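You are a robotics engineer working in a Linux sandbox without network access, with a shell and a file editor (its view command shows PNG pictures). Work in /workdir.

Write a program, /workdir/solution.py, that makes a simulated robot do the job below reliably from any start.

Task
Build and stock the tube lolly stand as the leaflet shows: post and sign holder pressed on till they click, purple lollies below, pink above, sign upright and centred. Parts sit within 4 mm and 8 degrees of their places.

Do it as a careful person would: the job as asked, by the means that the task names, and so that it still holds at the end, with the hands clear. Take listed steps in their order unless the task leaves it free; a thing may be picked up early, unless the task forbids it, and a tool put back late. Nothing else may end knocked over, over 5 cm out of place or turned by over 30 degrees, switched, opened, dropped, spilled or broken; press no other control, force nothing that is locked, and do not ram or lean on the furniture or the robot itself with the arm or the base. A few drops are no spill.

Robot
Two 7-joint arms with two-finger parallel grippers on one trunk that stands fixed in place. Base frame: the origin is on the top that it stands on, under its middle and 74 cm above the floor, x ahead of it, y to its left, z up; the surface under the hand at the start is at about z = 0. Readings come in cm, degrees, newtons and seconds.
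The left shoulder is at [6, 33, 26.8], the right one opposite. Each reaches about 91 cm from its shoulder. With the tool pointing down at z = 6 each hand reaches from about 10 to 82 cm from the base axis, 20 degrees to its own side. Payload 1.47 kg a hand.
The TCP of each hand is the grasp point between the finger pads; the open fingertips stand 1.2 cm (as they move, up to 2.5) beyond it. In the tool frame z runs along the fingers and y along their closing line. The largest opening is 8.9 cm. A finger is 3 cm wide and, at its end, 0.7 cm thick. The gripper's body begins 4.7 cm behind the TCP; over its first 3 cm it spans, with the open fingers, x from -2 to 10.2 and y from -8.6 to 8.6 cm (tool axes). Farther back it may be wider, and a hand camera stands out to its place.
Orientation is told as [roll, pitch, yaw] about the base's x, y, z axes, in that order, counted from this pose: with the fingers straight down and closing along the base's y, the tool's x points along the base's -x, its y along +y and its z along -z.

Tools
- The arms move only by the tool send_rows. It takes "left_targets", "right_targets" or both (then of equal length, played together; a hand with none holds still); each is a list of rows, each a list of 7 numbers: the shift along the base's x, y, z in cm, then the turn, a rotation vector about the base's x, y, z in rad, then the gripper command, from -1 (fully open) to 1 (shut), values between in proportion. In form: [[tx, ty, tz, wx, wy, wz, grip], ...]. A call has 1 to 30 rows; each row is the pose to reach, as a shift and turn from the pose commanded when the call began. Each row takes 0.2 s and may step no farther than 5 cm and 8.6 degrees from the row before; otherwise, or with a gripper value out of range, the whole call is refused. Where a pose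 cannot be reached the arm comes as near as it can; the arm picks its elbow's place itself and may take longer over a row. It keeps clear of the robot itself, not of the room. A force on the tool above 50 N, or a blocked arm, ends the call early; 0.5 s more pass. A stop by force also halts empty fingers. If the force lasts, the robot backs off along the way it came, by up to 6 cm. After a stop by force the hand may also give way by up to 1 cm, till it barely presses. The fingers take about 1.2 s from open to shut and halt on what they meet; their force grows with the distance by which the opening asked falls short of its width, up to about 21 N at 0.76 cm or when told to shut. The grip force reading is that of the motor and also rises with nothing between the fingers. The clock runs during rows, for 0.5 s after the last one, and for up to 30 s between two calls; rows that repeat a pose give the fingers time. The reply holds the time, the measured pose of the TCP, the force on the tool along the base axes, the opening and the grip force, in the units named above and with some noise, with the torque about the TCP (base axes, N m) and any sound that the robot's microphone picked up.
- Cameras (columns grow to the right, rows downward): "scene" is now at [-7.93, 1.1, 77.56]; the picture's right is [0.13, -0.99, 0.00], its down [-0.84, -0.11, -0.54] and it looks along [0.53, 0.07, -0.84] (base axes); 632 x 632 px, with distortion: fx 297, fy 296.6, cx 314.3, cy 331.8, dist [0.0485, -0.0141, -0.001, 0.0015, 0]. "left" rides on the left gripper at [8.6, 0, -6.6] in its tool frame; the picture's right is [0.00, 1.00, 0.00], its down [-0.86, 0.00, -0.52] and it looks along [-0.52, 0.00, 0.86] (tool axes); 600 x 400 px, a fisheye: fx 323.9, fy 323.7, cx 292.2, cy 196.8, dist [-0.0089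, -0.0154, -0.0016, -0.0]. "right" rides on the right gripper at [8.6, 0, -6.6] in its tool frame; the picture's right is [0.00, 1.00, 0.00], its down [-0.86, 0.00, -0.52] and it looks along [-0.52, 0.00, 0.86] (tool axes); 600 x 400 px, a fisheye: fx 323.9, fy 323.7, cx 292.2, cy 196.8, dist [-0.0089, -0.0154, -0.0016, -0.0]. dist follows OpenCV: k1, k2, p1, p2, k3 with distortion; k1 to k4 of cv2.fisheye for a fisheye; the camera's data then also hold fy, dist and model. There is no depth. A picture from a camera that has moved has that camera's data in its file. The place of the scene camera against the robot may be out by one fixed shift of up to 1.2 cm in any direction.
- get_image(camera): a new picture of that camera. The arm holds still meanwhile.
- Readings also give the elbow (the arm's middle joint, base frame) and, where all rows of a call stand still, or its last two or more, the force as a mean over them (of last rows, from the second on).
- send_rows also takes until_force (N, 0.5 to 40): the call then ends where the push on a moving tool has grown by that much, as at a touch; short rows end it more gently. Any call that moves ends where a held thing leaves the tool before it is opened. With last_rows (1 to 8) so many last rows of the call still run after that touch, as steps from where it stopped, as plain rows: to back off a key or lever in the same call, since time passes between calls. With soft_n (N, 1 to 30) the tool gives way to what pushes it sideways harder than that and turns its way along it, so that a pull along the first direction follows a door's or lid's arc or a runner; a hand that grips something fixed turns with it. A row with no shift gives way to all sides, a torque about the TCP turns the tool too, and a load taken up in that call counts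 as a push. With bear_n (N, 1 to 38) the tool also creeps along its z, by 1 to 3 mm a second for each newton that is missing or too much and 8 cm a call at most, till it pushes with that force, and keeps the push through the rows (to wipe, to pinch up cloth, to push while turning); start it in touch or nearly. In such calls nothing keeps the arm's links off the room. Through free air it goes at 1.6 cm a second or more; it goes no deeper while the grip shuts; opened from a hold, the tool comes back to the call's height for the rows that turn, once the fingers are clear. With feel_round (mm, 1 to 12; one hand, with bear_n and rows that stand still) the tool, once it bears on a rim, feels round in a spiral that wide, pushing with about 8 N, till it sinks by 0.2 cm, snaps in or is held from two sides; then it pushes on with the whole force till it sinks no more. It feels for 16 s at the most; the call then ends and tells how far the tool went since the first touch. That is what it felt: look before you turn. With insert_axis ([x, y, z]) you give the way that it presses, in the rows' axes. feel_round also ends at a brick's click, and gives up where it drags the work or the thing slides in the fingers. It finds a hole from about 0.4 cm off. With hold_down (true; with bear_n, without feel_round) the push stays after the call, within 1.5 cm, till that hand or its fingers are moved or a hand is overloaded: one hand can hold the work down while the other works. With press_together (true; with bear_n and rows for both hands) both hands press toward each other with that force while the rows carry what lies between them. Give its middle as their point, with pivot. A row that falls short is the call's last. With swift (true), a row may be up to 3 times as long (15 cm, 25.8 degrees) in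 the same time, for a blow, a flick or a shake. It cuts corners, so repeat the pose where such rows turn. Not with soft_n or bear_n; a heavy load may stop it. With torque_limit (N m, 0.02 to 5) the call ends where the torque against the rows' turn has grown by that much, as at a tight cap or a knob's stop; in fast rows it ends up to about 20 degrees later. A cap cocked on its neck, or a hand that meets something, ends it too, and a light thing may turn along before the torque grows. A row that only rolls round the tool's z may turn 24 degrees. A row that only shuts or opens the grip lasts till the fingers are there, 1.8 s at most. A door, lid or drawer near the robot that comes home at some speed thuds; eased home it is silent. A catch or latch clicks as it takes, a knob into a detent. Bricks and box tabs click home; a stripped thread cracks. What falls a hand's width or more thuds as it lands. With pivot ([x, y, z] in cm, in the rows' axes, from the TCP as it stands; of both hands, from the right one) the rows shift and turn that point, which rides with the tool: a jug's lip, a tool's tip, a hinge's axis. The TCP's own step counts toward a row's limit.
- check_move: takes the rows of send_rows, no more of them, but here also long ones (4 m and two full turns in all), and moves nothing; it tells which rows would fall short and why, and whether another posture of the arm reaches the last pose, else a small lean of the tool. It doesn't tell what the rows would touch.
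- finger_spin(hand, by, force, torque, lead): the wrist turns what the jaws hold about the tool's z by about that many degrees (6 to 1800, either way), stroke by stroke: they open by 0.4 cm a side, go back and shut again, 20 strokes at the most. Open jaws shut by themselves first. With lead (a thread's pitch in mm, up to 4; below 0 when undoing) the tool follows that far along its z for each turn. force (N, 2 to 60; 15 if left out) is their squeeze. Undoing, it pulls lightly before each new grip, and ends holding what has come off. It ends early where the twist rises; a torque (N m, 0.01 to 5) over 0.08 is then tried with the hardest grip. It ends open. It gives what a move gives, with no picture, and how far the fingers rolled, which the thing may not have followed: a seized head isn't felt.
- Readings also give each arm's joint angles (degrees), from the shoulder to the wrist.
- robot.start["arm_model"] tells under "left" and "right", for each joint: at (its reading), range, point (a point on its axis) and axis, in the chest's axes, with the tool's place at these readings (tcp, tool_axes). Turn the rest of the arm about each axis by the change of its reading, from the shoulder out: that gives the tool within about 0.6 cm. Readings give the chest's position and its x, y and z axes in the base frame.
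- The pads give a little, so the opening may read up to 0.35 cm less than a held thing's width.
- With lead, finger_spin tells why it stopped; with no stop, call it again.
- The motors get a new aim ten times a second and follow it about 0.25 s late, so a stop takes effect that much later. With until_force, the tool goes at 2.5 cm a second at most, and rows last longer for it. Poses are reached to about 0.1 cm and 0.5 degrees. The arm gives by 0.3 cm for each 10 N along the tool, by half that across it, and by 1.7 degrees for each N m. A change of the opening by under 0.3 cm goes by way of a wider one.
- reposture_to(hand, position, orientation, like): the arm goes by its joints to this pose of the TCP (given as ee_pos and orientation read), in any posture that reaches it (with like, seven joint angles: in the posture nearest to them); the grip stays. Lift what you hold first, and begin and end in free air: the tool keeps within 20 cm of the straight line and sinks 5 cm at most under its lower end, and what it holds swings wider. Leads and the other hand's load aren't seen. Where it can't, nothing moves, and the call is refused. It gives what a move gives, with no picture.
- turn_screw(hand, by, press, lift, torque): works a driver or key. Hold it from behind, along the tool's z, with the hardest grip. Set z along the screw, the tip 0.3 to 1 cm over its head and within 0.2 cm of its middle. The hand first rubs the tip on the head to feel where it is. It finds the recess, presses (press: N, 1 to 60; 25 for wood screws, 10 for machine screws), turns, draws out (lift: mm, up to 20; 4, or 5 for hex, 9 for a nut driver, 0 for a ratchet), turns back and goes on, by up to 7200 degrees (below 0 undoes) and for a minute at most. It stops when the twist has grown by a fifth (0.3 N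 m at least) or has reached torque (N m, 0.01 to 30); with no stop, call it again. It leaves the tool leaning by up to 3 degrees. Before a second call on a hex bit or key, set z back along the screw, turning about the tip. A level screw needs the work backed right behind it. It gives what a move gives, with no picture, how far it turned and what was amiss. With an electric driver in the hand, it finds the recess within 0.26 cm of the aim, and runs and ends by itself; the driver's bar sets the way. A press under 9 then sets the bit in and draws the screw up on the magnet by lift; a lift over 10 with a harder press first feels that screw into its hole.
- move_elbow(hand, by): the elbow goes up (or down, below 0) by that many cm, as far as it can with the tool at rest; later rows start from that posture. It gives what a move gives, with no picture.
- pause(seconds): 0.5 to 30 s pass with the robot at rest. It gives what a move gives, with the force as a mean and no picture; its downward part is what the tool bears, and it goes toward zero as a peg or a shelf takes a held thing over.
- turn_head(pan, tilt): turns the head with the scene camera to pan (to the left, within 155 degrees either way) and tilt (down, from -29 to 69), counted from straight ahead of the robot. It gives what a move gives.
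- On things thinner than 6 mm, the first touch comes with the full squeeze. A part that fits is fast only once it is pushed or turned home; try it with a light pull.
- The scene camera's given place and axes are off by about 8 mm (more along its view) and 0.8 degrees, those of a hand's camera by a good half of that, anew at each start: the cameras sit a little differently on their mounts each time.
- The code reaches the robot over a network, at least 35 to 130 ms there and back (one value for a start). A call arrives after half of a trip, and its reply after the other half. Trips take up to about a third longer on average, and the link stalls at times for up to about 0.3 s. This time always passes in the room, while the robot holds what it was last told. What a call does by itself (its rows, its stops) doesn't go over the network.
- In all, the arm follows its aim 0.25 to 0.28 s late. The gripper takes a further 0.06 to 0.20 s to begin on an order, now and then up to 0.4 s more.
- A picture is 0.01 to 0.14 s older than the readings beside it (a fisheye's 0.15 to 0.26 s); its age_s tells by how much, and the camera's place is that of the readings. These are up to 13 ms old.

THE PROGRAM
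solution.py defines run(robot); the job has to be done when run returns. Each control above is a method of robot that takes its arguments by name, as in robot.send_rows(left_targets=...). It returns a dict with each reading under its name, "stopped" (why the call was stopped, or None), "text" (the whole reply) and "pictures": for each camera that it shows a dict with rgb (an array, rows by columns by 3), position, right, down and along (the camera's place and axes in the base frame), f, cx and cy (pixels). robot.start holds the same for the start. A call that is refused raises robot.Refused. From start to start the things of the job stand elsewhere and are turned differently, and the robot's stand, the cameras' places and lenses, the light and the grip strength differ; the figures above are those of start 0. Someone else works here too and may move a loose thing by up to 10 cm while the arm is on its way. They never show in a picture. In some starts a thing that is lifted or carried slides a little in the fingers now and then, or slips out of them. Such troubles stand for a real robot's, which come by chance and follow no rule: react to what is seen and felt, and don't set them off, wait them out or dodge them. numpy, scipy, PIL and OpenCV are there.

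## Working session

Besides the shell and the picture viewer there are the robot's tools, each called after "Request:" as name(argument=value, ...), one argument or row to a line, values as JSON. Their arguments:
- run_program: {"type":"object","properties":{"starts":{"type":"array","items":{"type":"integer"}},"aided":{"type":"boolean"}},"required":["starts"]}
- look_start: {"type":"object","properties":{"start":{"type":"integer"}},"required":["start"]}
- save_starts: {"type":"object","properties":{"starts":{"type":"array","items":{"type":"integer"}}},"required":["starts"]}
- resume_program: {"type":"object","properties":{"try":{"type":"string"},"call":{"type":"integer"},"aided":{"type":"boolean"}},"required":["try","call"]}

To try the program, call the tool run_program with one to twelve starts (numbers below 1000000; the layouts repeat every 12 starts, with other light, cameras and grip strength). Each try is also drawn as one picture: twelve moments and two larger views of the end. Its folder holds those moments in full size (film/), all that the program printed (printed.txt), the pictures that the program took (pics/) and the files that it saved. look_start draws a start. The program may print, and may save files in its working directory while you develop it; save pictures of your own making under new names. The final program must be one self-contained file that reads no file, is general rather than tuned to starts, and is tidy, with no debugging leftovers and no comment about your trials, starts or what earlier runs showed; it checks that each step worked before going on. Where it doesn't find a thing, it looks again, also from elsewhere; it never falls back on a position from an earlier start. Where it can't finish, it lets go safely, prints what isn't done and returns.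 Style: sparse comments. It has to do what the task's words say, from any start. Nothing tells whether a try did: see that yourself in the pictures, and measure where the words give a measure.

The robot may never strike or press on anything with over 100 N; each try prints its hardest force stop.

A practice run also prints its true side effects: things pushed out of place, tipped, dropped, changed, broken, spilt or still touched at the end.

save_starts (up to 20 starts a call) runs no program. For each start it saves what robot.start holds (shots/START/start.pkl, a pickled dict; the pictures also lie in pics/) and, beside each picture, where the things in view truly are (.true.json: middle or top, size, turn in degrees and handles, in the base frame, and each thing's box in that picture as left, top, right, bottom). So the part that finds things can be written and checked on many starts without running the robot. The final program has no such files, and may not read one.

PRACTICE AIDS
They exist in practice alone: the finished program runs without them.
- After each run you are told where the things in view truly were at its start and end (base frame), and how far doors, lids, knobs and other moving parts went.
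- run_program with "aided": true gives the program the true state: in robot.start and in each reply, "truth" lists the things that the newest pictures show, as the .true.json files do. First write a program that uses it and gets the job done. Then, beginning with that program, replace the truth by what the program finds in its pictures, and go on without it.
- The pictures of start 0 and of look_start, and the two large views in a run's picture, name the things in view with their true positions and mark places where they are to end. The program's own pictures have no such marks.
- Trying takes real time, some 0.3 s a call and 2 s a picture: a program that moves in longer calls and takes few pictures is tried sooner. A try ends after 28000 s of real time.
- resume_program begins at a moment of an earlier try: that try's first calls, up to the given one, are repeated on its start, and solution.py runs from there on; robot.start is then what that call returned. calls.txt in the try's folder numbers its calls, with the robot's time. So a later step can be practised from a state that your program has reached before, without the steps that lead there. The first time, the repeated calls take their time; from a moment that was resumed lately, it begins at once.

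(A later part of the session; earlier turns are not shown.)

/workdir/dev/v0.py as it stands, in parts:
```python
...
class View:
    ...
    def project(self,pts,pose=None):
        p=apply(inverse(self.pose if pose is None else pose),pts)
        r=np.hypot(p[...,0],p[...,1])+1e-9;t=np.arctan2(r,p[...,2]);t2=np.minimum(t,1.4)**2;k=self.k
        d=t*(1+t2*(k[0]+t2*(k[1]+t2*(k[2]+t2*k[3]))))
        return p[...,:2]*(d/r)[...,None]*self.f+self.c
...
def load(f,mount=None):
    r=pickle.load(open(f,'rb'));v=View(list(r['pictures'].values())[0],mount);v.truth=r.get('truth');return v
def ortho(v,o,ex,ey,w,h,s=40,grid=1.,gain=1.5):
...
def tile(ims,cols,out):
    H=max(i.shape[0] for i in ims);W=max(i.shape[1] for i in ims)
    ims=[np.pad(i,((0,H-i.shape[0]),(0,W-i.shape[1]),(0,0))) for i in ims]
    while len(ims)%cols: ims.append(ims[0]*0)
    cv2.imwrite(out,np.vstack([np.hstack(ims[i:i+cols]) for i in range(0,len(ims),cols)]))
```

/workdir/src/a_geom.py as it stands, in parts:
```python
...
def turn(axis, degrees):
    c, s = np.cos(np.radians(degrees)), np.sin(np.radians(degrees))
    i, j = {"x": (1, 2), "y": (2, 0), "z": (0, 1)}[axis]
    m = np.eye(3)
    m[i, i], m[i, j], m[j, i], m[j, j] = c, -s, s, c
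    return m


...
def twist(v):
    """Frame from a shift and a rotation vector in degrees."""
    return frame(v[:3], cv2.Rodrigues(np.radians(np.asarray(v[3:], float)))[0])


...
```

Request:
run_program(
  starts=[0,1,2,3,4,5,6,7,8,9,10,11],
  aided=true,
)

```text
start 0: the program ran to its end; ended at 50 s after 31 calls; force stops 0; side effects: none; picture: runs/006_start0/film.png
truly, at the start (base frame, cm): weighted stand foot middle [36.8, -4.1, 1.9], turned 82.0 degrees; upper tier middle [35.0, 17.2, 1.2], turned 46.0 degrees; stand sign middle [20.5, -8.8, 5.1], turned -68.0 degrees; purple tube lolly middle [30.7, 51.3, 4.0], turned -66.0 degrees; purple tube lolly middle [48.6, 39.6, 4.0], turned -71.0 degrees; purple tube lolly middle [22.3, 19.3, 4.0], turned 115.0 degrees; purple tube lolly middle [46.8, 28.1, 4.0], turned 18.0 degrees; pink tube lolly middle [14.6, -18.0, 4.0], turned 124.0 degrees; pink tube lolly middle [31.0, -16.5, 4.0], turned 3.0 degrees; pink tube lolly middle [20.2, -16.9, 4.0], turned 93.0 degrees; pink tube lolly middle [37.7, -36.1, 4.0], turned -101.0 degrees; stand post middle [19.4, 11.4, 8.2], turned -108.0 degrees; sign holder middle [3.4, 17.2, 3.9], turned -92.0 degrees; leaflet middle [59.6, 10.8, 13.3], turned -90.0 degrees; grape lolly tray middle [33.0, 39.0, 1.1], turned -90.0 degrees; strawberry lolly tray middle [33.0, -25.0, 1.1], turned -90.0 degrees
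truly, at the end (base frame, cm): weighted stand foot middle [36.8, -4.1, 1.9], turned 82.0 degrees; upper tier middle [35.0, 17.2, 1.2], turned 46.0 degrees; stand sign middle [20.5, -8.8, 5.1], turned -68.0 degrees; purple tube lolly middle [30.7, 51.3, 4.0], turned -66.0 degrees; purple tube lolly middle [48.6, 39.6, 4.0], turned -71.0 degrees; purple tube lolly middle [22.3, 19.3, 4.0], turned 115.0 degrees; purple tube lolly middle [46.8, 28.1, 4.0], turned 18.0 degrees; pink tube lolly middle [14.6, -18.0, 4.0], turned 124.0 degrees; pink tube lolly middle [31.0, -16.5, 4.0], turned 3.0 degrees; pink tube lolly middle [20.2, -16.9, 4.0], turned 93.0 degrees; pink tube lolly middle [37.7, -36.1, 4.0], turned -101.0 degrees; stand post middle [19.4, 11.4, 8.2], turned -108.0 degrees; sign holder middle [3.4, 17.2, 3.9], turned -92.0 degrees; grape lolly tray middle [33.0, 39.0, 1.1], turned -90.0 degrees; strawberry lolly tray middle [33.0, -25.0, 1.1], turned -90.0 degrees
real 51 s, cpu 0 s

start 1: the program ran to its end; ended at 47 s after 31 calls; force stops 0; side effects: none; picture: runs/006_start1/film.png
truly, at the start (base frame, cm): weighted stand foot middle [35.8, 6.4, 1.9], turned -90.0 degrees; upper tier middle [34.1, 23.3, 1.2], turned -98.0 degrees; stand sign middle [29.3, -8.8, 5.1], turned -123.0 degrees; purple tube lolly middle [19.4, 18.9, 4.0], turned 9.0 degrees; purple tube lolly middle [38.9, 50.4, 4.0], turned 110.0 degrees; purple tube lolly middle [13.8, 43.5, 4.0], turned 22.0 degrees; purple tube lolly middle [6.8, 12.1, 4.0], turned 19.0 degrees; pink tube lolly middle [48.2, -19.1, 4.0], turned -57.0 degrees; pink tube lolly middle [35.5, -33.9, 4.4], turned 132.0 degrees; pink tube lolly middle [29.3, -22.8,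 4.4], turned -167.0 degrees; pink tube lolly middle [26.5, -16.5, 4.0], turned -11.0 degrees; stand post middle [20.3, 10.2, 8.2], turned -83.0 degrees; sign holder middle [23.6, -4.0, 0.8], turned 176.0 degrees; leaflet middle [57.8, 14.1, 13.3], turned -91.0 degrees; grape lolly tray middle [33.0, 39.0, 1.1], turned -90.0 degrees; sign rest middle [29.3, -8.9, 1.0], turned -123.0 degrees
truly, at the end (base frame, cm): weighted stand foot middle [35.8, 6.4, 1.9], turned -90.0 degrees; upper tier middle [34.1, 23.3, 1.2], turned -98.0 degrees; stand sign middle [29.3, -8.8, 5.1], turned -123.0 degrees; purple tube lolly middle [19.4, 18.9, 4.0], turned 9.0 degrees; purple tube lolly middle [38.9, 50.4, 4.0], turned 110.0 degrees; purple tube lolly middle [13.8, 43.5, 4.0], turned 22.0 degrees; purple tube lolly middle [6.8, 12.1, 4.0], turned 19.0 degrees; pink tube lolly middle [48.2, -19.1, 4.0], turned -57.0 degrees; pink tube lolly middle [35.5, -33.9, 4.4], turned 132.0 degrees; pink tube lolly middle [29.3, -22.8, 4.4], turned -167.0 degrees; pink tube lolly middle [26.5, -16.5, 4.0], turned -11.0 degrees; stand post middle [20.3, 10.2, 8.2], turned -83.0 degrees; sign holder middle [23.6, -4.0, 0.8], turned 176.0 degrees; grape lolly tray middle [33.0, 39.0, 1.1], turned -90.0 degrees; strawberry lolly tray middle [33.6, -29.0, 1.1], turned -102.0 degrees
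real 60 s, cpu 0 s

start 2: the program ran to its end; ended at 47 s after 31 calls; force stops 0; side effects: none; picture: runs/006_start2/film.png
truly, at the start (base frame, cm): weighted stand foot middle [35.1, 10.8, 1.9], turned -93.0 degrees; upper tier middle [24.6, 28.4, 1.2], turned -79.0 degrees; stand sign middle [22.2, -6.0, 5.1], turned -91.0 degrees; purple tube lolly middle [39.0, 24.0, 4.0], turned -86.0 degrees; purple tube lolly middle [12.8, 24.4, 4.0], turned -122.0 degrees; purple tube lolly middle [52.7, 31.3, 4.0], turned 41.0 degrees; purple tube lolly middle [44.7, 54.0, 4.0], turned 117.0 degrees; pink tube lolly middle [14.5, 0.4, 4.0], turned -29.0 degrees; pink tube lolly middle [15.5, -13.9, 4.0], turned 21.0 degrees; pink tube lolly middle [39.2, -9.5, 4.0], turned -131.0 degrees; pink tube lolly middle [23.5, -16.8, 4.0], turned -7.0 degrees; stand post middle [18.5, 15.8, 8.2], turned -94.0 degrees; sign holder middle [31.0, -3.1, 3.9], turned 98.0 degrees; leaflet middle [56.4, 4.4, 13.3], turned -90.0 degrees; grape lolly tray middle [33.0, 44.0, 1.1], turned -90.0 degrees; strawberry lolly tray middle [36.6, -17.4, 1.1], turned -104.0 degrees
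truly, at the end (base frame, cm): weighted stand foot middle [35.1, 10.8, 1.9], turned -93.0 degrees; upper tier middle [24.6, 28.4, 1.2], turned -79.0 degrees; stand sign middle [22.2, -6.0, 5.1], turned -91.0 degrees; purple tube lolly middle [39.0, 24.0, 4.0], turned -86.0 degrees; purple tube lolly middle [12.8, 24.4, 4.0], turned -122.0 degrees; purple tube lolly middle [52.7, 31.3, 4.0], turned 41.0 degrees; purple tube lolly middle [44.7, 54.0, 4.0], turned 117.0 degrees; pink tube lolly middle [14.5, 0.4, 4.0], turned -29.0 degrees; pink tube lolly middle [15.5, -13.9, 4.0], turned 21.0 degrees; pink tube lolly middle [39.2, -9.5, 4.0], turned -131.0 degrees; pink tube lolly middle [23.5, -16.8, 4.0], turned -7.0 degrees; stand post middle [18.5, 15.8, 8.2], turned -94.0 degrees; sign holder middle [31.0, -3.1, 3.9], turned 98.0 degrees; grape lolly tray middle [33.0, 44.0, 1.1], turned -90.0 degrees; strawberry lolly tray middle [36.6, -17.4, 1.1], turned -104.0 degrees
real 57 s, cpu 0 s

start 3: the program ran to its end; ended at 47 s after 31 calls; force stops 0; side effects: none; picture: runs/006_start3/film.png
truly, at the start (base frame, cm): weighted stand foot middle [36.8, 5.2, 1.9], turned -97.0 degrees; upper tier middle [17.4, 23.2, 1.2], turned 96.0 degrees; stand sign middle [16.3, -14.7, 5.1], turned -63.0 degrees; purple tube lolly middle [54.4, 40.1, 4.0], turned -158.0 degrees; purple tube lolly middle [15.2, 13.3, 4.0], turned 74.0 degrees; purple tube lolly middle [31.8, 32.3, 4.4], turned -62.0 degrees; purple tube lolly middle [33.8, 19.6, 4.0], turned 64.0 degrees; pink tube lolly middle [50.0, -23.4, 4.0], turned 96.0 degrees; pink tube lolly middle [45.5, -28.9, 4.0], turned -65.0 degrees; pink tube lolly middle [37.4, -10.2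, 4.0], turned 164.0 degrees; pink tube lolly middle [33.7, -16.1, 4.0], turned -132.0 degrees; stand post middle [21.8, 6.5, 8.2], turned -91.0 degrees; sign holder middle [14.3, -4.8, 3.9], turned 36.0 degrees; grape lolly tray middle [37.3, 30.8, 1.1], turned -89.0 degrees; leaflet middle [59.2, 3.6, 13.3], turned -94.0 degrees; parts block middle [21.8, 3.0, 1.3], turned -91.0 degrees
truly, at the end (base frame, cm): weighted stand foot middle [36.8, 5.2, 1.9], turned -97.0 degrees; upper tier middle [17.4, 23.2, 1.2], turned 96.0 degrees; stand sign middle [16.3, -14.7, 5.1], turned -63.0 degrees; purple tube lolly middle [54.4, 40.1, 4.0], turned -158.0 degrees; purple tube lolly middle [15.2, 13.3, 4.0], turned 74.0 degrees; purple tube lolly middle [31.8, 32.3, 4.4], turned -62.0 degrees; purple tube lolly middle [33.8, 19.6, 4.0], turned 64.0 degrees; pink tube lolly middle [50.0, -23.4, 4.0], turned 96.0 degrees; pink tube lolly middle [45.5, -28.9, 4.0], turned -65.0 degrees; pink tube lolly middle [37.4, -10.2, 4.0], turned 164.0 degrees; pink tube lolly middle [33.7, -16.1, 4.0], turned -132.0 degrees; stand post middle [21.8, 6.5, 8.2], turned -91.0 degrees; sign holder middle [14.3, -4.8, 3.9], turned 36.0 degrees; strawberry lolly tray middle [33.0, -30.0, 1.1], turned -90.0 degrees; grape lolly tray middle [37.3, 30.8, 1.1], turned -89.0 degrees
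real 59 s, cpu 0 s

start 4: the program ran to its end; ended at 46 s after 31 calls; force stops 0; side effects: none; picture: runs/006_start4/film.png
truly, at the start (base frame, cm): weighted stand foot middle [34.1, 5.9, 1.9], turned -92.0 degrees; upper tier middle [17.0, 18.2, 1.2], turned 78.0 degrees; stand sign middle [24.7, -12.5, 5.1], turned -104.0 degrees; purple tube lolly middle [30.1, 20.1, 4.0], turned -30.0 degrees; purple tube lolly middle [42.7, 18.6, 4.0], turned 75.0 degrees; purple tube lolly middle [22.9, 31.2, 4.0], turned 60.0 degrees; purple tube lolly middle [46.5, 34.2, 4.4], turned 64.0 degrees; pink tube lolly middle [37.9, -9.8, 4.0], turned 22.0 degrees; pink tube lolly middle [17.8, -15.4, 4.0], turned -168.0 degrees; pink tube lolly middle [6.3, -22.3, 4.0], turned -104.0 degrees; pink tube lolly middle [39.5, -16.0, 4.0], turned -118.0 degrees; stand post middle [17.0, 4.8, 8.2], turned -99.0 degrees; sign holder middle [47.1, -14.0, 3.9], turned -41.0 degrees; leaflet middle [61.6, -7.7, 13.3], turned -90.0 degrees; sign rest middle [24.7, -12.5, 1.0], turned -104.0 degrees; grape lolly tray middle [41.8, 32.3, 1.1], turned -84.0 degrees
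truly, at the end (base frame, cm): weighted stand foot middle [34.1, 5.9, 1.9], turned -92.0 degrees; upper tier middle [17.0, 18.2, 1.2], turned 78.0 degrees; stand sign middle [24.7, -12.5, 5.1], turned -104.0 degrees; purple tube lolly middle [30.1, 20.1, 4.0], turned -30.0 degrees; purple tube lolly middle [42.7, 18.6, 4.0], turned 75.0 degrees; purple tube lolly middle [22.9, 31.2, 4.0], turned 60.0 degrees; purple tube lolly middle [46.5, 34.2, 4.4], turned 64.0 degrees; pink tube lolly middle [37.9, -9.8, 4.0], turned 22.0 degrees; pink tube lolly middle [17.8, -15.4, 4.0], turned -168.0 degrees; pink tube lolly middle [6.3, -22.3, 4.0], turned -104.0 degrees; pink tube lolly middle [39.5, -16.0, 4.0], turned -118.0 degrees; stand post middle [17.0, 4.8, 8.2], turned -99.0 degrees; sign holder middle [47.1, -14.0, 3.9], turned -41.0 degrees; strawberry lolly tray middle [33.0, -30.0, 1.1], turned -90.0 degrees; grape lolly tray middle [41.8, 32.3, 1.1], turned -84.0 degrees; sign rest middle [24.7, -12.5, 1.0], turned -104.0 degrees
real 50 s, cpu 0 s

start 5: the program ran to its end; ended at 50 s after 31 calls; force stops 0; side effects: none; picture: runs/006_start5/film.png
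truly, at the start (base frame, cm): weighted stand foot middle [37.4, 5.3, 1.9], turned -82.0 degrees; upper tier middle [25.0, 24.3, 1.2], turned -92.0 degrees; stand sign middle [21.2, -15.0, 5.1], turned -91.0 degrees; purple tube lolly middle [46.1, 28.6, 4.0], turned 133.0 degrees; purple tube lolly middle [8.8, 19.1, 4.0], turned -125.0 degrees; purple tube lolly middle [42.2, 22.3, 4.0], turned -62.0 degrees; purple tube lolly middle [34.3, 21.3, 4.0], turned 108.0 degrees; pink tube lolly middle [40.1, -9.1, 4.0], turned -176.0 degrees; pink tube lolly middle [34.5, -7.7, 4.0], turned 3.0 degrees; pink tube lolly middle [23.3, -3.9, 4.0], turned 44.0 degrees; pink tube lolly middle [25.2, -35.9, 4.0], turned -159.0 degrees; stand post middle [17.8, 10.2, 8.2], turned -77.0 degrees; sign holder middle [10.4, -5.2, 3.9], turned -163.0 degrees; grape lolly tray middle [33.0, 39.0, 1.1], turned -90.0 degrees; leaflet middle [59.7, 9.2, 13.3], turned -91.0 degrees; sign rest middle [21.2, -15.0, 1.0], turned -91.0 degrees
truly, at the end (base frame, cm): weighted stand foot middle [37.4, 5.3, 1.9], turned -82.0 degrees; upper tier middle [25.0, 24.3, 1.2], turned -92.0 degrees; stand sign middle [21.2, -15.0, 5.1], turned -91.0 degrees; purple tube lolly middle [46.1, 28.6, 4.0], turned 133.0 degrees; purple tube lolly middle [8.8, 19.1, 4.0], turned -125.0 degrees; purple tube lolly middle [42.2, 22.3, 4.0], turned -62.0 degrees; purple tube lolly middle [34.3, 21.3, 4.0], turned 108.0 degrees; pink tube lolly middle [40.1, -9.1, 4.0], turned -176.0 degrees; pink tube lolly middle [34.5, -7.7, 4.0], turned 3.0 degrees; pink tube lolly middle [23.3, -3.9, 4.0], turned 44.0 degrees; pink tube lolly middle [25.2, -35.9, 4.0], turned -159.0 degrees; stand post middle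 [17.8, 10.2, 8.2], turned -77.0 degrees; sign holder middle [10.4, -5.2, 3.9], turned -163.0 degrees; grape lolly tray middle [33.0, 39.0, 1.1], turned -90.0 degrees; strawberry lolly tray middle [33.0, -25.0, 1.1], turned -90.0 degrees; sign rest middle [21.2, -15.0, 1.0], turned -91.0 degrees
real 64 s, cpu 0 s

start 6: the program ran to its end; ended at 50 s after 31 calls; force stops 0; side effects: none; picture: runs/006_start6/film.png
truly, at the start (base frame, cm): weighted stand foot middle [35.7, 1.4, 1.9], turned 94.0 degrees; upper tier middle [35.9, 19.0, 1.2], turned -86.0 degrees; stand sign middle [19.8, -8.0, 5.1], turned -85.0 degrees; purple tube lolly middle [25.0, 27.0, 4.0], turned 69.0 degrees; purple tube lolly middle [13.2, 25.9, 4.0], turned -121.0 degrees; purple tube lolly middle [45.0, 31.3, 4.0], turned 2.0 degrees; purple tube lolly middle [20.5, 42.7, 4.0], turned 96.0 degrees; pink tube lolly middle [22.9, -19.1, 4.0], turned -123.0 degrees; pink tube lolly middle [44.1, -14.5, 4.0], turned -27.0 degrees; pink tube lolly middle [49.3, -31.6, 4.0], turned 40.0 degrees; pink tube lolly middle [10.8, -2.9, 4.0], turned -123.0 degrees; stand post middle [18.9, 9.7, 8.2], turned -71.0 degrees; sign holder middle [23.2, 17.9, 3.9], turned -82.0 degrees; leaflet middle [58.5, 3.2, 13.3], turned -92.0 degrees; strawberry lolly tray middle [33.0, -25.0, 1.1], turned -90.0 degrees; grape lolly tray middle [33.0, 39.0, 1.1], turned -90.0 degrees
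truly, at the end (base frame, cm): weighted stand foot middle [35.7, 1.4, 1.9], turned 94.0 degrees; upper tier middle [35.9, 19.0, 1.2], turned -86.0 degrees; stand sign middle [19.8, -8.0, 5.1], turned -85.0 degrees; purple tube lolly middle [25.0, 27.0, 4.0], turned 69.0 degrees; purple tube lolly middle [13.2, 25.9, 4.0], turned -121.0 degrees; purple tube lolly middle [45.0, 31.3, 4.0], turned 2.0 degrees; purple tube lolly middle [20.5, 42.7, 4.0], turned 96.0 degrees; pink tube lolly middle [22.9, -19.1, 4.0], turned -123.0 degrees; pink tube lolly middle [44.1, -14.5, 4.0], turned -27.0 degrees; pink tube lolly middle [49.3, -31.6, 4.0], turned 40.0 degrees; pink tube lolly middle [10.8, -2.9, 4.0], turned -123.0 degrees; stand post middle [18.9, 9.7, 8.2], turned -71.0 degrees; sign holder middle [23.2, 17.9, 3.9], turned -82.0 degrees; grape lolly tray middle [33.0, 39.0, 1.1], turned -90.0 degrees; strawberry lolly tray middle [33.0, -25.0, 1.1], turned -90.0 degrees
real 52 s, cpu 0 s

start 7: the program ran to its end; ended at 48 s after 31 calls; force stops 0; side effects: none; picture: runs/006_start7/film.png
truly, at the start (base frame, cm): weighted stand foot middle [39.5, 4.4, 1.9], turned -3.0 degrees; upper tier middle [38.0, 22.4, 1.2], turned 177.0 degrees; stand sign middle [13.3, 2.7, 5.1], turned -98.0 degrees; purple tube lolly middle [39.2, 38.0, 4.4], turned 35.0 degrees; purple tube lolly middle [51.6, 37.8, 4.0], turned 59.0 degrees; purple tube lolly middle [9.9, 25.6, 4.0], turned -162.0 degrees; purple tube lolly middle [32.0, 54.0, 4.0], turned -80.0 degrees; pink tube lolly middle [20.8, -11.9, 4.0], turned 109.0 degrees; pink tube lolly middle [27.2, 1.0, 4.0], turned 80.0 degrees; pink tube lolly middle [14.9, -13.5, 4.0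], turned -56.0 degrees; pink tube lolly middle [27.4, -12.5, 4.0], turned -94.0 degrees; stand post middle [16.8, 20.1, 8.2], turned -60.0 degrees; sign holder middle [24.3, 8.5, 1.7], turned -58.0 degrees; grape lolly tray middle [35.8, 39.4, 1.1], turned -91.0 degrees; leaflet middle [61.0, 4.2, 13.3], turned -90.0 degrees; strawberry lolly tray middle [33.0, -25.0, 1.1], turned -90.0 degrees
truly, at the end (base frame, cm): weighted stand foot middle [39.5, 4.4, 1.9], turned -3.0 degrees; upper tier middle [38.0, 22.4, 1.2], turned 177.0 degrees; stand sign middle [13.3, 2.7, 5.1], turned -98.0 degrees; purple tube lolly middle [39.2, 38.0, 4.4], turned 35.0 degrees; purple tube lolly middle [51.6, 37.8, 4.0], turned 59.0 degrees; purple tube lolly middle [9.9, 25.6, 4.0], turned -162.0 degrees; purple tube lolly middle [32.0, 54.0, 4.0], turned -80.0 degrees; pink tube lolly middle [20.8, -11.9, 4.0], turned 109.0 degrees; pink tube lolly middle [27.2, 1.0, 4.0], turned 80.0 degrees; pink tube lolly middle [14.9, -13.5, 4.0], turned -56.0 degrees; pink tube lolly middle [27.4, -12.5, 4.0], turned -94.0 degrees; stand post middle [16.8, 20.1, 8.2], turned -60.0 degrees; sign holder middle [24.3, 8.5, 1.7], turned -58.0 degrees; grape lolly tray middle [35.8, 39.4, 1.1], turned -91.0 degrees; strawberry lolly tray middle [33.0, -25.0, 1.1], turned -90.0 degrees
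real 49 s, cpu 0 s

start 8: the program ran to its end; ended at 47 s after 31 calls; force stops 0; side effects: none; picture: runs/006_start8/film.png
truly, at the start (base frame, cm): weighted stand foot middle [39.3, -5.7, 1.9], turned -86.0 degrees; upper tier middle [13.4, 19.2, 1.2], turned -12.0 degrees; stand sign middle [11.6, -14.1, 5.1], turned -86.0 degrees; purple tube lolly middle [42.3, 7.1, 4.0], turned 139.0 degrees; purple tube lolly middle [51.9, 38.3, 4.0], turned 41.0 degrees; purple tube lolly middle [44.1, 14.4, 4.0], turned 100.0 degrees; purple tube lolly middle [37.1, 7.5, 4.0], turned -16.0 degrees; pink tube lolly middle [24.9, -11.7, 4.0], turned -74.0 degrees; pink tube lolly middle [32.8, -22.7, 4.0], turned -56.0 degrees; pink tube lolly middle [37.1, -51.0, 4.0], turned -114.0 degrees; pink tube lolly middle [21.8, -38.3, 4.0], turned -151.0 degrees; stand post middle [20.1, 6.1, 8.2], turned -129.0 degrees; sign holder middle [22.5, -17.7, 3.9], turned -73.0 degrees; leaflet middle [61.4, -8.1, 13.3], turned -91.0 degrees; strawberry lolly tray middle [33.0, -35.0, 1.1], turned -90.0 degrees; grape lolly tray middle [33.0, 29.0, 1.1], turned -90.0 degrees
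truly, at the end (base frame, cm): weighted stand foot middle [39.3, -5.7, 1.9], turned -86.0 degrees; upper tier middle [13.4, 19.2, 1.2], turned -12.0 degrees; stand sign middle [11.6, -14.1, 5.1], turned -86.0 degrees; purple tube lolly middle [42.3, 7.1, 4.0], turned 139.0 degrees; purple tube lolly middle [51.9, 38.3, 4.0], turned 41.0 degrees; purple tube lolly middle [44.1, 14.4, 4.0], turned 100.0 degrees; purple tube lolly middle [37.1, 7.5, 4.0], turned -16.0 degrees; pink tube lolly middle [24.9, -11.7, 4.0], turned -74.0 degrees; pink tube lolly middle [32.8, -22.7, 4.0], turned -56.0 degrees; pink tube lolly middle [37.1, -51.0, 4.0], turned -114.0 degrees; pink tube lolly middle [21.8, -38.3, 4.0], turned -151.0 degrees; stand post middle [20.1, 6.1, 8.2], turned -129.0 degrees; sign holder middle [22.5, -17.7, 3.9], turned -73.0 degrees; strawberry lolly tray middle [33.0, -35.0, 1.1], turned -90.0 degrees; grape lolly tray middle [33.0, 29.0, 1.1], turned -90.0 degrees; leaflet middle [61.4, -8.1, 13.3], turned -91.0 degrees
real 58 s, cpu 0 s

start 9: the program ran to its end; ended at 49 s after 31 calls; force stops 0; side effects: none; picture: runs/006_start9/film.png
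truly, at the start (base frame, cm): weighted stand foot middle [33.6, 3.1, 1.9], turned -90.0 degrees; upper tier middle [15.6, 17.6, 1.2], turned -59.0 degrees; stand sign middle [16.0, -13.9, 5.1], turned -76.0 degrees; purple tube lolly middle [28.2, 44.9, 4.0], turned 146.0 degrees; purple tube lolly middle [16.4, 36.4, 4.0], turned -135.0 degrees; purple tube lolly middle [8.1, 43.8, 4.0], turned 160.0 degrees; purple tube lolly middle [27.0, 22.1, 4.0], turned -43.0 degrees; pink tube lolly middle [20.1, -4.1, 4.0], turned -31.0 degrees; pink tube lolly middle [24.1, -17.3, 4.0], turned 42.0 degrees; pink tube lolly middle [4.7, -15.8, 4.0], turned -3.0 degrees; pink tube lolly middle [29.2, -33.9, 4.4], turned 150.0 degrees; stand post middle [13.0, 4.2, 8.2], turned -90.0 degrees; sign holder middle [29.4, -15.7, 3.9], turned 163.0 degrees; leaflet middle [55.6, -1.6, 13.3], turned -89.0 degrees; grape lolly tray middle [28.0, 34.0, 1.1], turned -90.0 degrees; strawberry lolly tray middle [34.5, -34.0, 1.1], turned -120.0 degrees
truly, at the end (base frame, cm): weighted stand foot middle [33.6, 3.1, 1.9], turned -90.0 degrees; upper tier middle [15.6, 17.6, 1.2], turned -59.0 degrees; stand sign middle [16.0, -13.9, 5.1], turned -76.0 degrees; purple tube lolly middle [28.2, 44.9, 4.0], turned 146.0 degrees; purple tube lolly middle [16.4, 36.4, 4.0], turned -135.0 degrees; purple tube lolly middle [8.1, 43.8, 4.0], turned 160.0 degrees; purple tube lolly middle [27.0, 22.1, 4.0], turned -43.0 degrees; pink tube lolly middle [20.1, -4.1, 4.0], turned -31.0 degrees; pink tube lolly middle [24.1, -17.3, 4.0], turned 42.0 degrees; pink tube lolly middle [4.7, -15.8, 4.0], turned -3.0 degrees; pink tube lolly middle [29.2, -33.9, 4.4], turned 150.0 degrees; stand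 post middle [13.0, 4.2, 8.2], turned -90.0 degrees; sign holder middle [29.4, -15.7, 3.9], turned 163.0 degrees; strawberry lolly tray middle [34.5, -34.0, 1.1], turned -120.0 degrees; grape lolly tray middle [28.0, 34.0, 1.1], turned -90.0 degrees
real 59 s, cpu 0 s

start 10: the program ran to its end; ended at 51 s after 31 calls; force stops 0; side effects: none; picture: runs/006_start10/film.png
truly, at the start (base frame, cm): weighted stand foot middle [40.5, 1.0, 1.9], turned 0.0 degrees; upper tier middle [36.4, 20.7, 1.2], turned -93.0 degrees; stand sign middle [21.9, -12.3, 5.1], turned -84.0 degrees; purple tube lolly middle [20.3, 27.3, 4.0], turned 2.0 degrees; purple tube lolly middle [25.9, 23.5, 4.0], turned -78.0 degrees; purple tube lolly middle [45.8, 37.4, 4.0], turned 176.0 degrees; purple tube lolly middle [22.8, 49.9, 4.0], turned 73.0 degrees; pink tube lolly middle [31.1, -17.6, 4.0], turned 175.0 degrees; pink tube lolly middle [44.0, -13.2, 4.0], turned 102.0 degrees; pink tube lolly middle [27.7, -6.3, 4.0], turned -20.0 degrees; pink tube lolly middle [44.5, -31.1, 4.0], turned -41.0 degrees; stand post middle [22.6, 9.7, 8.2], turned -109.0 degrees; sign holder middle [13.7, 18.4, 3.9], turned -149.0 degrees; leaflet middle [61.4, 5.7, 13.3], turned -90.0 degrees; grape lolly tray middle [33.0, 39.0, 1.1], turned -90.0 degrees; parts block middle [21.5, 6.4, 1.3], turned -109.0 degrees
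truly, at the end (base frame, cm): weighted stand foot middle [40.5, 1.0, 1.9], turned 0.0 degrees; upper tier middle [36.4, 20.7, 1.2], turned -93.0 degrees; stand sign middle [21.9, -12.3, 5.1], turned -84.0 degrees; purple tube lolly middle [20.3, 27.3, 4.0], turned 2.0 degrees; purple tube lolly middle [25.9, 23.5, 4.0], turned -78.0 degrees; purple tube lolly middle [45.8, 37.4, 4.0], turned 176.0 degrees; purple tube lolly middle [22.8, 49.9, 4.0], turned 73.0 degrees; pink tube lolly middle [31.1, -17.6, 4.0], turned 175.0 degrees; pink tube lolly middle [44.0, -13.2, 4.0], turned 102.0 degrees; pink tube lolly middle [27.7, -6.3, 4.0], turned -20.0 degrees; pink tube lolly middle [44.5, -31.1, 4.0], turned -41.0 degrees; stand post middle [22.6, 9.7, 8.2], turned -109.0 degrees; sign holder middle [13.7, 18.4, 3.9], turned -149.0 degrees; grape lolly tray middle [33.0, 39.0, 1.1], turned -90.0 degrees; strawberry lolly tray middle [33.9, -25.5, 1.1], turned -86.0 degrees
real 60 s, cpu 0 s

start 11: the program ran to its end; ended at 51 s after 31 calls; force stops 0; side effects: none; picture: runs/006_start11/film.png
truly, at the start (base frame, cm): weighted stand foot middle [35.3, 7.7, 1.9], turned -81.0 degrees; upper tier middle [14.6, 21.5, 1.2], turned 3.0 degrees; stand sign middle [23.2, -9.7, 5.1], turned -93.0 degrees; purple tube lolly middle [21.5, 40.1, 4.0], turned -33.0 degrees; purple tube lolly middle [34.6, 49.5, 4.0], turned -44.0 degrees; purple tube lolly middle [44.2, 20.9, 4.0], turned -128.0 degrees; purple tube lolly middle [33.1, 27.9, 4.0], turned -94.0 degrees; pink tube lolly middle [41.4, -16.3, 4.0], turned 129.0 degrees; pink tube lolly middle [41.4, -31.5, 4.4], turned -46.0 degrees; pink tube lolly middle [14.6, -19.5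, 4.0], turned -55.0 degrees; pink tube lolly middle [29.7, -10.7, 4.0], turned 81.0 degrees; stand post middle [16.2, 9.1, 8.2], turned -84.0 degrees; sign holder middle [13.2, -10.4, 3.9], turned 172.0 degrees; leaflet middle [59.7, -1.0, 13.3], turned -94.0 degrees; grape lolly tray middle [33.0, 39.0, 1.1], turned -90.0 degrees; sign rest middle [23.2, -9.7, 1.0], turned -93.0 degrees
truly, at the end (base frame, cm): weighted stand foot middle [35.3, 7.7, 1.9], turned -81.0 degrees; upper tier middle [14.6, 21.5, 1.2], turned 3.0 degrees; stand sign middle [23.2, -9.7, 5.1], turned -93.0 degrees; purple tube lolly middle [21.5, 40.1, 4.0], turned -33.0 degrees; purple tube lolly middle [34.6, 49.5, 4.0], turned -44.0 degrees; purple tube lolly middle [44.2, 20.9, 4.0], turned -128.0 degrees; purple tube lolly middle [33.1, 27.9, 4.0], turned -94.0 degrees; pink tube lolly middle [41.4, -16.3, 4.0], turned 129.0 degrees; pink tube lolly middle [41.4, -31.5, 4.4], turned -46.0 degrees; pink tube lolly middle [14.6, -19.5, 4.0], turned -55.0 degrees; pink tube lolly middle [29.7, -10.7, 4.0], turned 81.0 degrees; stand post middle [16.2, 9.1, 8.2], turned -84.0 degrees; sign holder middle [13.2, -10.4, 3.9], turned 172.0 degrees; grape lolly tray middle [33.0, 39.0, 1.1], turned -90.0 degrees; strawberry lolly tray middle [36.4, -27.9, 1.1], turned -98.0 degrees
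real 66 s, cpu 0 s
```

```bash
cd /workdir; cat >> dev/v0.py <<'E'
def logviews(path,mounts=None):
    log=pickle.load(open(path+'/log.pkl','rb'));out=[];last=log[0][2]
    for i,(n,k,r) in enumerate(log):
        if isinstance(r,dict) and 'clock' in r: last=r
        if n=='get_image':
            v=View(r['pictures'][k['camera']],(mounts or {}).get(k['camera']));v.hand=k['camera'];v.truth=r.get('truth');v.call=i;v.state=last;out.append(v)
    return out
def bgr(v,gain=1.4): return np.ascontiguousarray((255*(v.rgb[::-1,::-1,::-1]/255.)**(1/gain)).astype(np.uint8))
E
python3 - <<'E'
exec(open('/workdir/dev/v0.py').read())
V=logviews('/workdir/runs/006_start7')
tile([cv2.resize(bgr(v),None,fx=.8,fy=.8,interpolation=cv2.INTER_AREA) for v in V[:12]],3,'/workdir/pics/a.png')
ims=[]
for s in range(12):
    V=logviews(f'/workdir/runs/006_start{s}');ims.append(cv2.resize(bgr(V[6],1),None,fx=.8,fy=.8,interpolation=cv2.INTER_AREA))
tile(ims,3,'/workdir/pics/b.png')
E
```

```text
(no output)
```

View /workdir/pics/a.png

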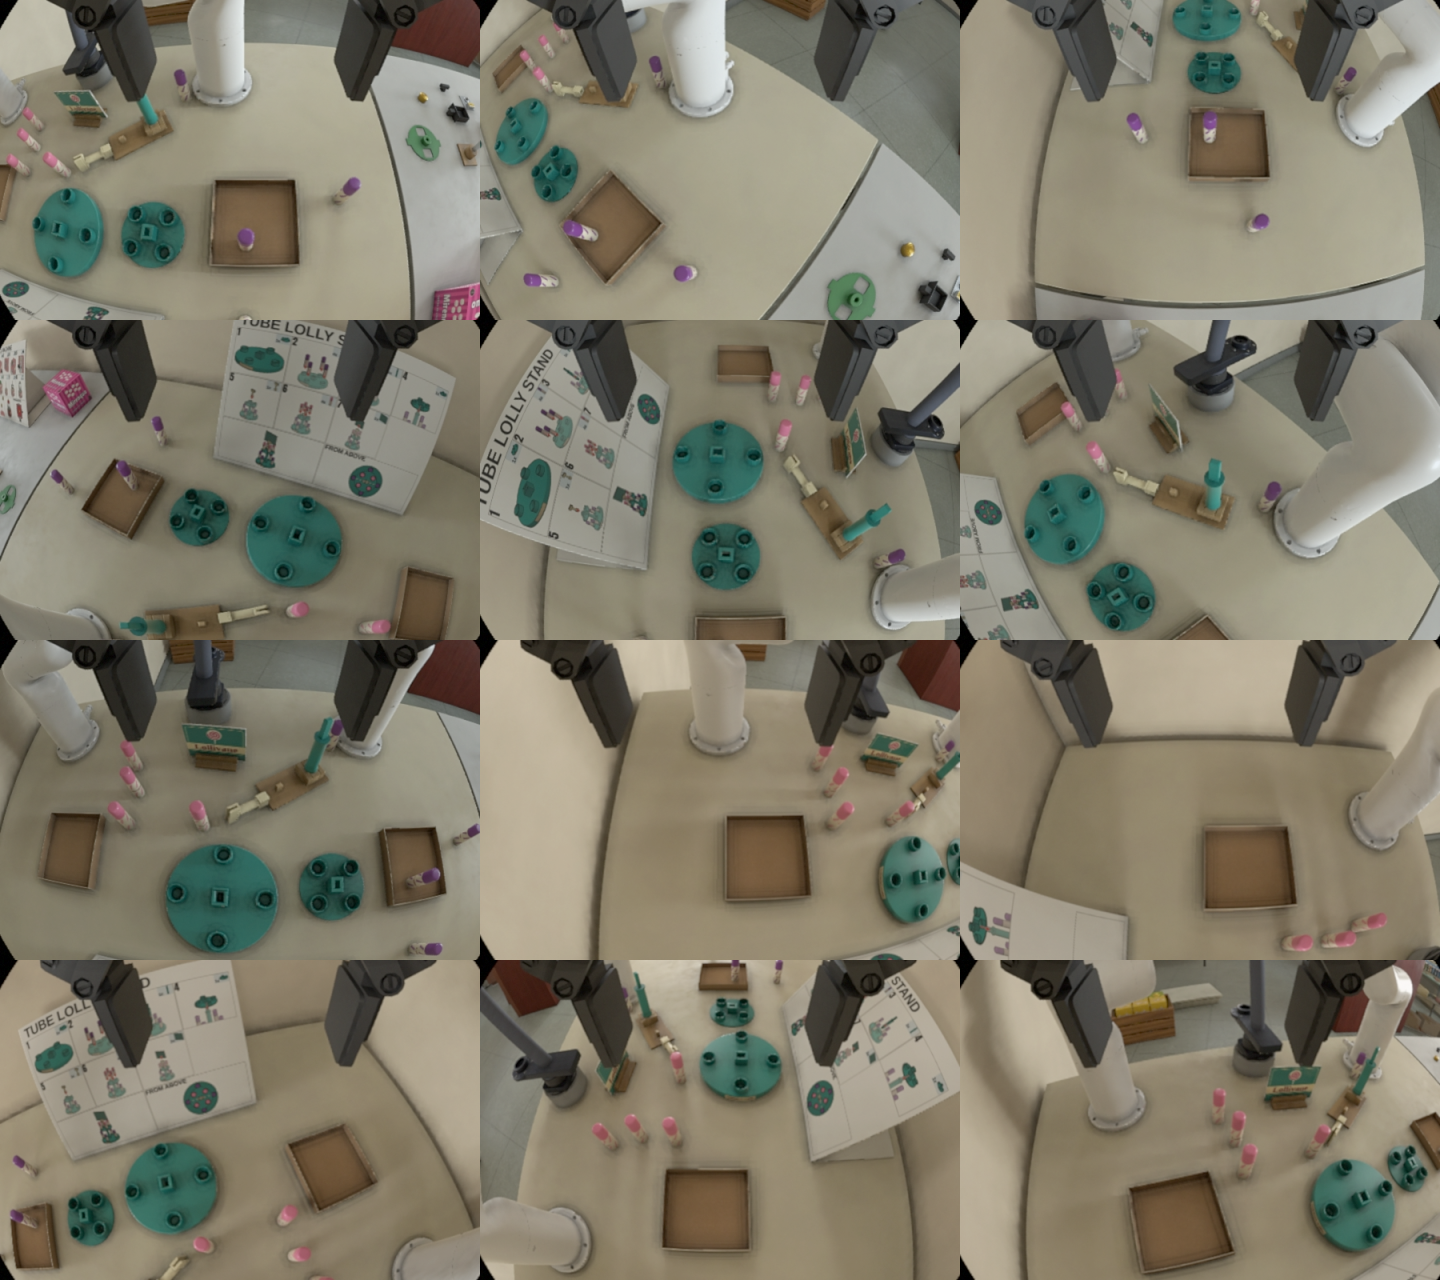

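View /workdir/pics/b.png

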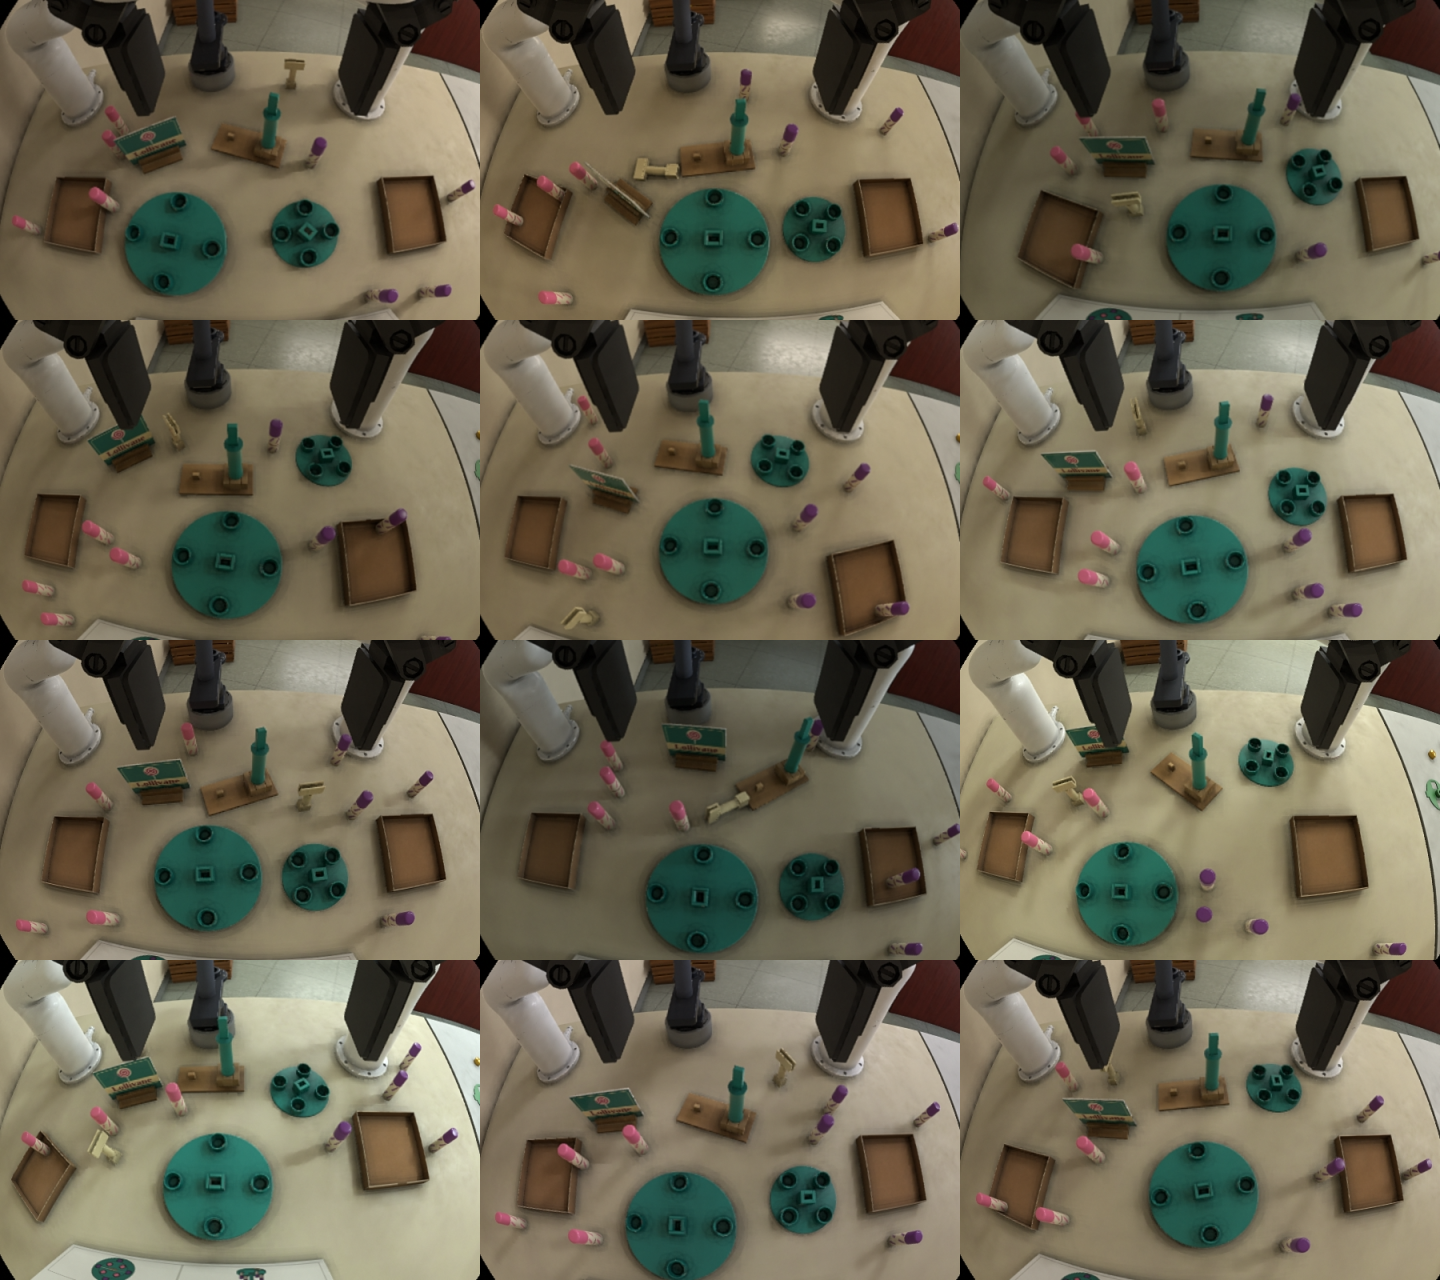

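```bash
cd /workdir; cat > /tmp/t.py <<'E'
exec(open('/workdir/dev/v0.py').read())
np.set_printoptions(precision=2,suppress=True,linewidth=170)
def feat(v):
    f=np.log(cv2.GaussianBlur(v.rgb.astype(np.float32),(0,0),1.)+4)
    F=np.dstack([f[...,0]-f[...,1],f[...,2]-f[...,1],f[...,1]])
    g=np.mgrid[0:60:2,-45:60:2].reshape(2,-1).T;uv=v.project(np.c_[g,0*g[:,0]]).round().astype(int)
    ok=(uv>0).all(1)&(uv<[600,400]).all(1);ref=np.median(F[uv[ok,1],uv[ok,0]],0)
    return F-ref,ref
S={};ims=[]
for s in range(12):
    V=logviews(f'/workdir/runs/006_start{s}');loc={}
    for k,v in enumerate(V):
        F,ref=feat(v)
        if k==6: ims.append(np.clip(128+F[::-1,::-1][...,[1,2,0]]*[600,0,900],0,255).astype(np.uint8))
        for t in v.truth:
            c=np.array(t['centre']);n=t['name']
            if 'lolly' in n and 'tray' not in n: P={n[:4]:c+[0,0,3],'body':c-[0,0,1.5]}
            elif 'foot' in n: P={'teal':c+turn('z',t['yaw'])@[3.5,3.5,0]}
            elif 'holder' in n and t['tilt']==0: P={'cream':c+[0,0,3]}
            elif 'post' in n: P={'post':c}
            elif 'leaflet' in n: P={'leaf':c+[-4,-16,-3]}
            elif 'tray' in n: P={'tray':c-[0,0,1]}
            elif 'block' in n: P={'block':c-[0,0,.5]}
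            else: continue
            for n,p in P.items():
                u=v.project(p).round().astype(int)
                if 30<u[0]<570 and 10<u[1]<250: S.setdefault(n,[]).append(F[u[1],u[0]]);loc.setdefault(n,[]).append(F[u[1],u[0]])
    print(s,ref,[(n,np.median(loc[n],0)) for n in ('cream','pink') if n in loc])
for n,a in S.items(): print(n,len(a),*np.percentile(a,[5,50,95],axis=0).T)
tile([cv2.resize(i,None,fx=.8,fy=.8,interpolation=cv2.INTER_AREA) for i in ims[:9]],3,'pics/a.png')
m=np.load('dev/mount0.npy');M={'left':twist(m[:6]),'right':twist(m[6:])}
V=logviews('/workdir/runs/006_start0',M)
tile([ortho(V[10],[0,0,0],[1,0,0],[0,0,1],(-14,14),(-4,36),s=14,grid=2,gain=2),ortho(V[4],[0,0,0],[1,0,0],[0,0,1],(-14,14),(-4,36),s=14,grid=2,gain=2),ortho(V[12],[0,0,0],[0,1,0],[0,0,1],(-14,14),(-4,36),s=14,grid=2,gain=2),ortho(load('runs/004_start0/hold0.pkl',M['left']),[0,0,9],[0,1,0],[-1,0,0],(-10,10),(-14,14),s=14,grid=2,gain=2)],4,'pics/b.png')
E
python3 /tmp/t.py
```

```text
0 [ 0.04 -0.2   4.54] [('cream', array([ 0.06, -0.2 , -0.11], dtype=float32)), ('pink', array([ 0.64,  0.37, -0.36], dtype=float32))]
1 [ 0.15 -0.3   4.71] [('pink', array([ 0.62,  0.4 , -0.38], dtype=float32))]
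2 [ 0.04 -0.21  4.65] [('cream', array([ 0.03, -0.15, -0.09], dtype=float32)), ('pink', array([ 0.61,  0.36, -0.39], dtype=float32))]
3 [ 0.11 -0.24  4.67] [('cream', array([ 0.08, -0.19, -0.16], dtype=float32)), ('pink', array([ 0.62,  0.4 , -0.33], dtype=float32))]
4 [ 0.08 -0.23  4.98] [('cream', array([ 0.03, -0.15, -0.2 ], dtype=float32)), ('pink', array([ 0.61,  0.38, -0.36], dtype=float32))]
5 [ 0.12 -0.27  4.74] [('cream', array([ 0.04, -0.16, -0.12], dtype=float32)), ('pink', array([ 0.61,  0.39, -0.35], dtype=float32))]
6 [ 0.1  -0.23  4.62] [('cream', array([ 0.02, -0.11,  0.01], dtype=float32)), ('pink', array([ 0.63,  0.38, -0.37], dtype=float32))]
7 [ 0.11 -0.26  4.64] [('pink', array([ 0.6 ,  0.39, -0.31], dtype=float32))]
8 [ 0.08 -0.23  4.83] [('cream', array([ 0.04, -0.14, -0.09], dtype=float32)), ('pink', array([ 0.58,  0.37, -0.35], dtype=float32))]
9 [ 0.05 -0.2   4.82] [('cream', array([ 0.01, -0.1 ,  0.05], dtype=float32)), ('pink', array([ 0.55,  0.29, -0.39], dtype=float32))]
10 [ 0.05 -0.12  4.79] [('cream', array([ 0.05, -0.21, -0.47], dtype=float32)), ('pink', array([ 0.61,  0.4 , -0.32], dtype=float32))]
11 [ 0.06 -0.21  4.68] [('cream', array([ 0.03, -0.13, -0.18], dtype=float32)), ('pink', array([ 0.63,  0.38, -0.38], dtype=float32))]
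teal 115 [-1.   -0.91 -0.55] [0.04 0.07 0.1 ] [-0.37 -0.22 -0.05]
purp 255 [0.18 0.52 0.59] [0.39 0.81 0.92] [-1.14 -0.9  -0.42]
body 630 [0.02 0.11 0.58] [-0.07  0.07  0.66] [-0.74 -0.17  0.29]
tray 140 [0.21 0.23 0.25] [-0.26 -0.21 -0.18] [-0.55 -0.4  -0.17]
pink 294 [0.5  0.62 0.66] [0.27 0.38 0.44] [-0.62 -0.36 -0.17]
leaf 20 [-0.06 -0.04 -0.02] [0.09 0.12 0.14] [0.12 0.25 0.33]
post 56 [-0.97 -0.74 -0.25] [-0.06 -0.01  0.1 ] [-0.59 -0.42 -0.01]
cream 46 [0.   0.03 0.07] [-0.24 -0.14 -0.06] [-0.51 -0.11  0.16]
block 31 [-0.84  0.18  0.24] [-0.34 -0.21  0.05] [-0.75 -0.55 -0.22]
```

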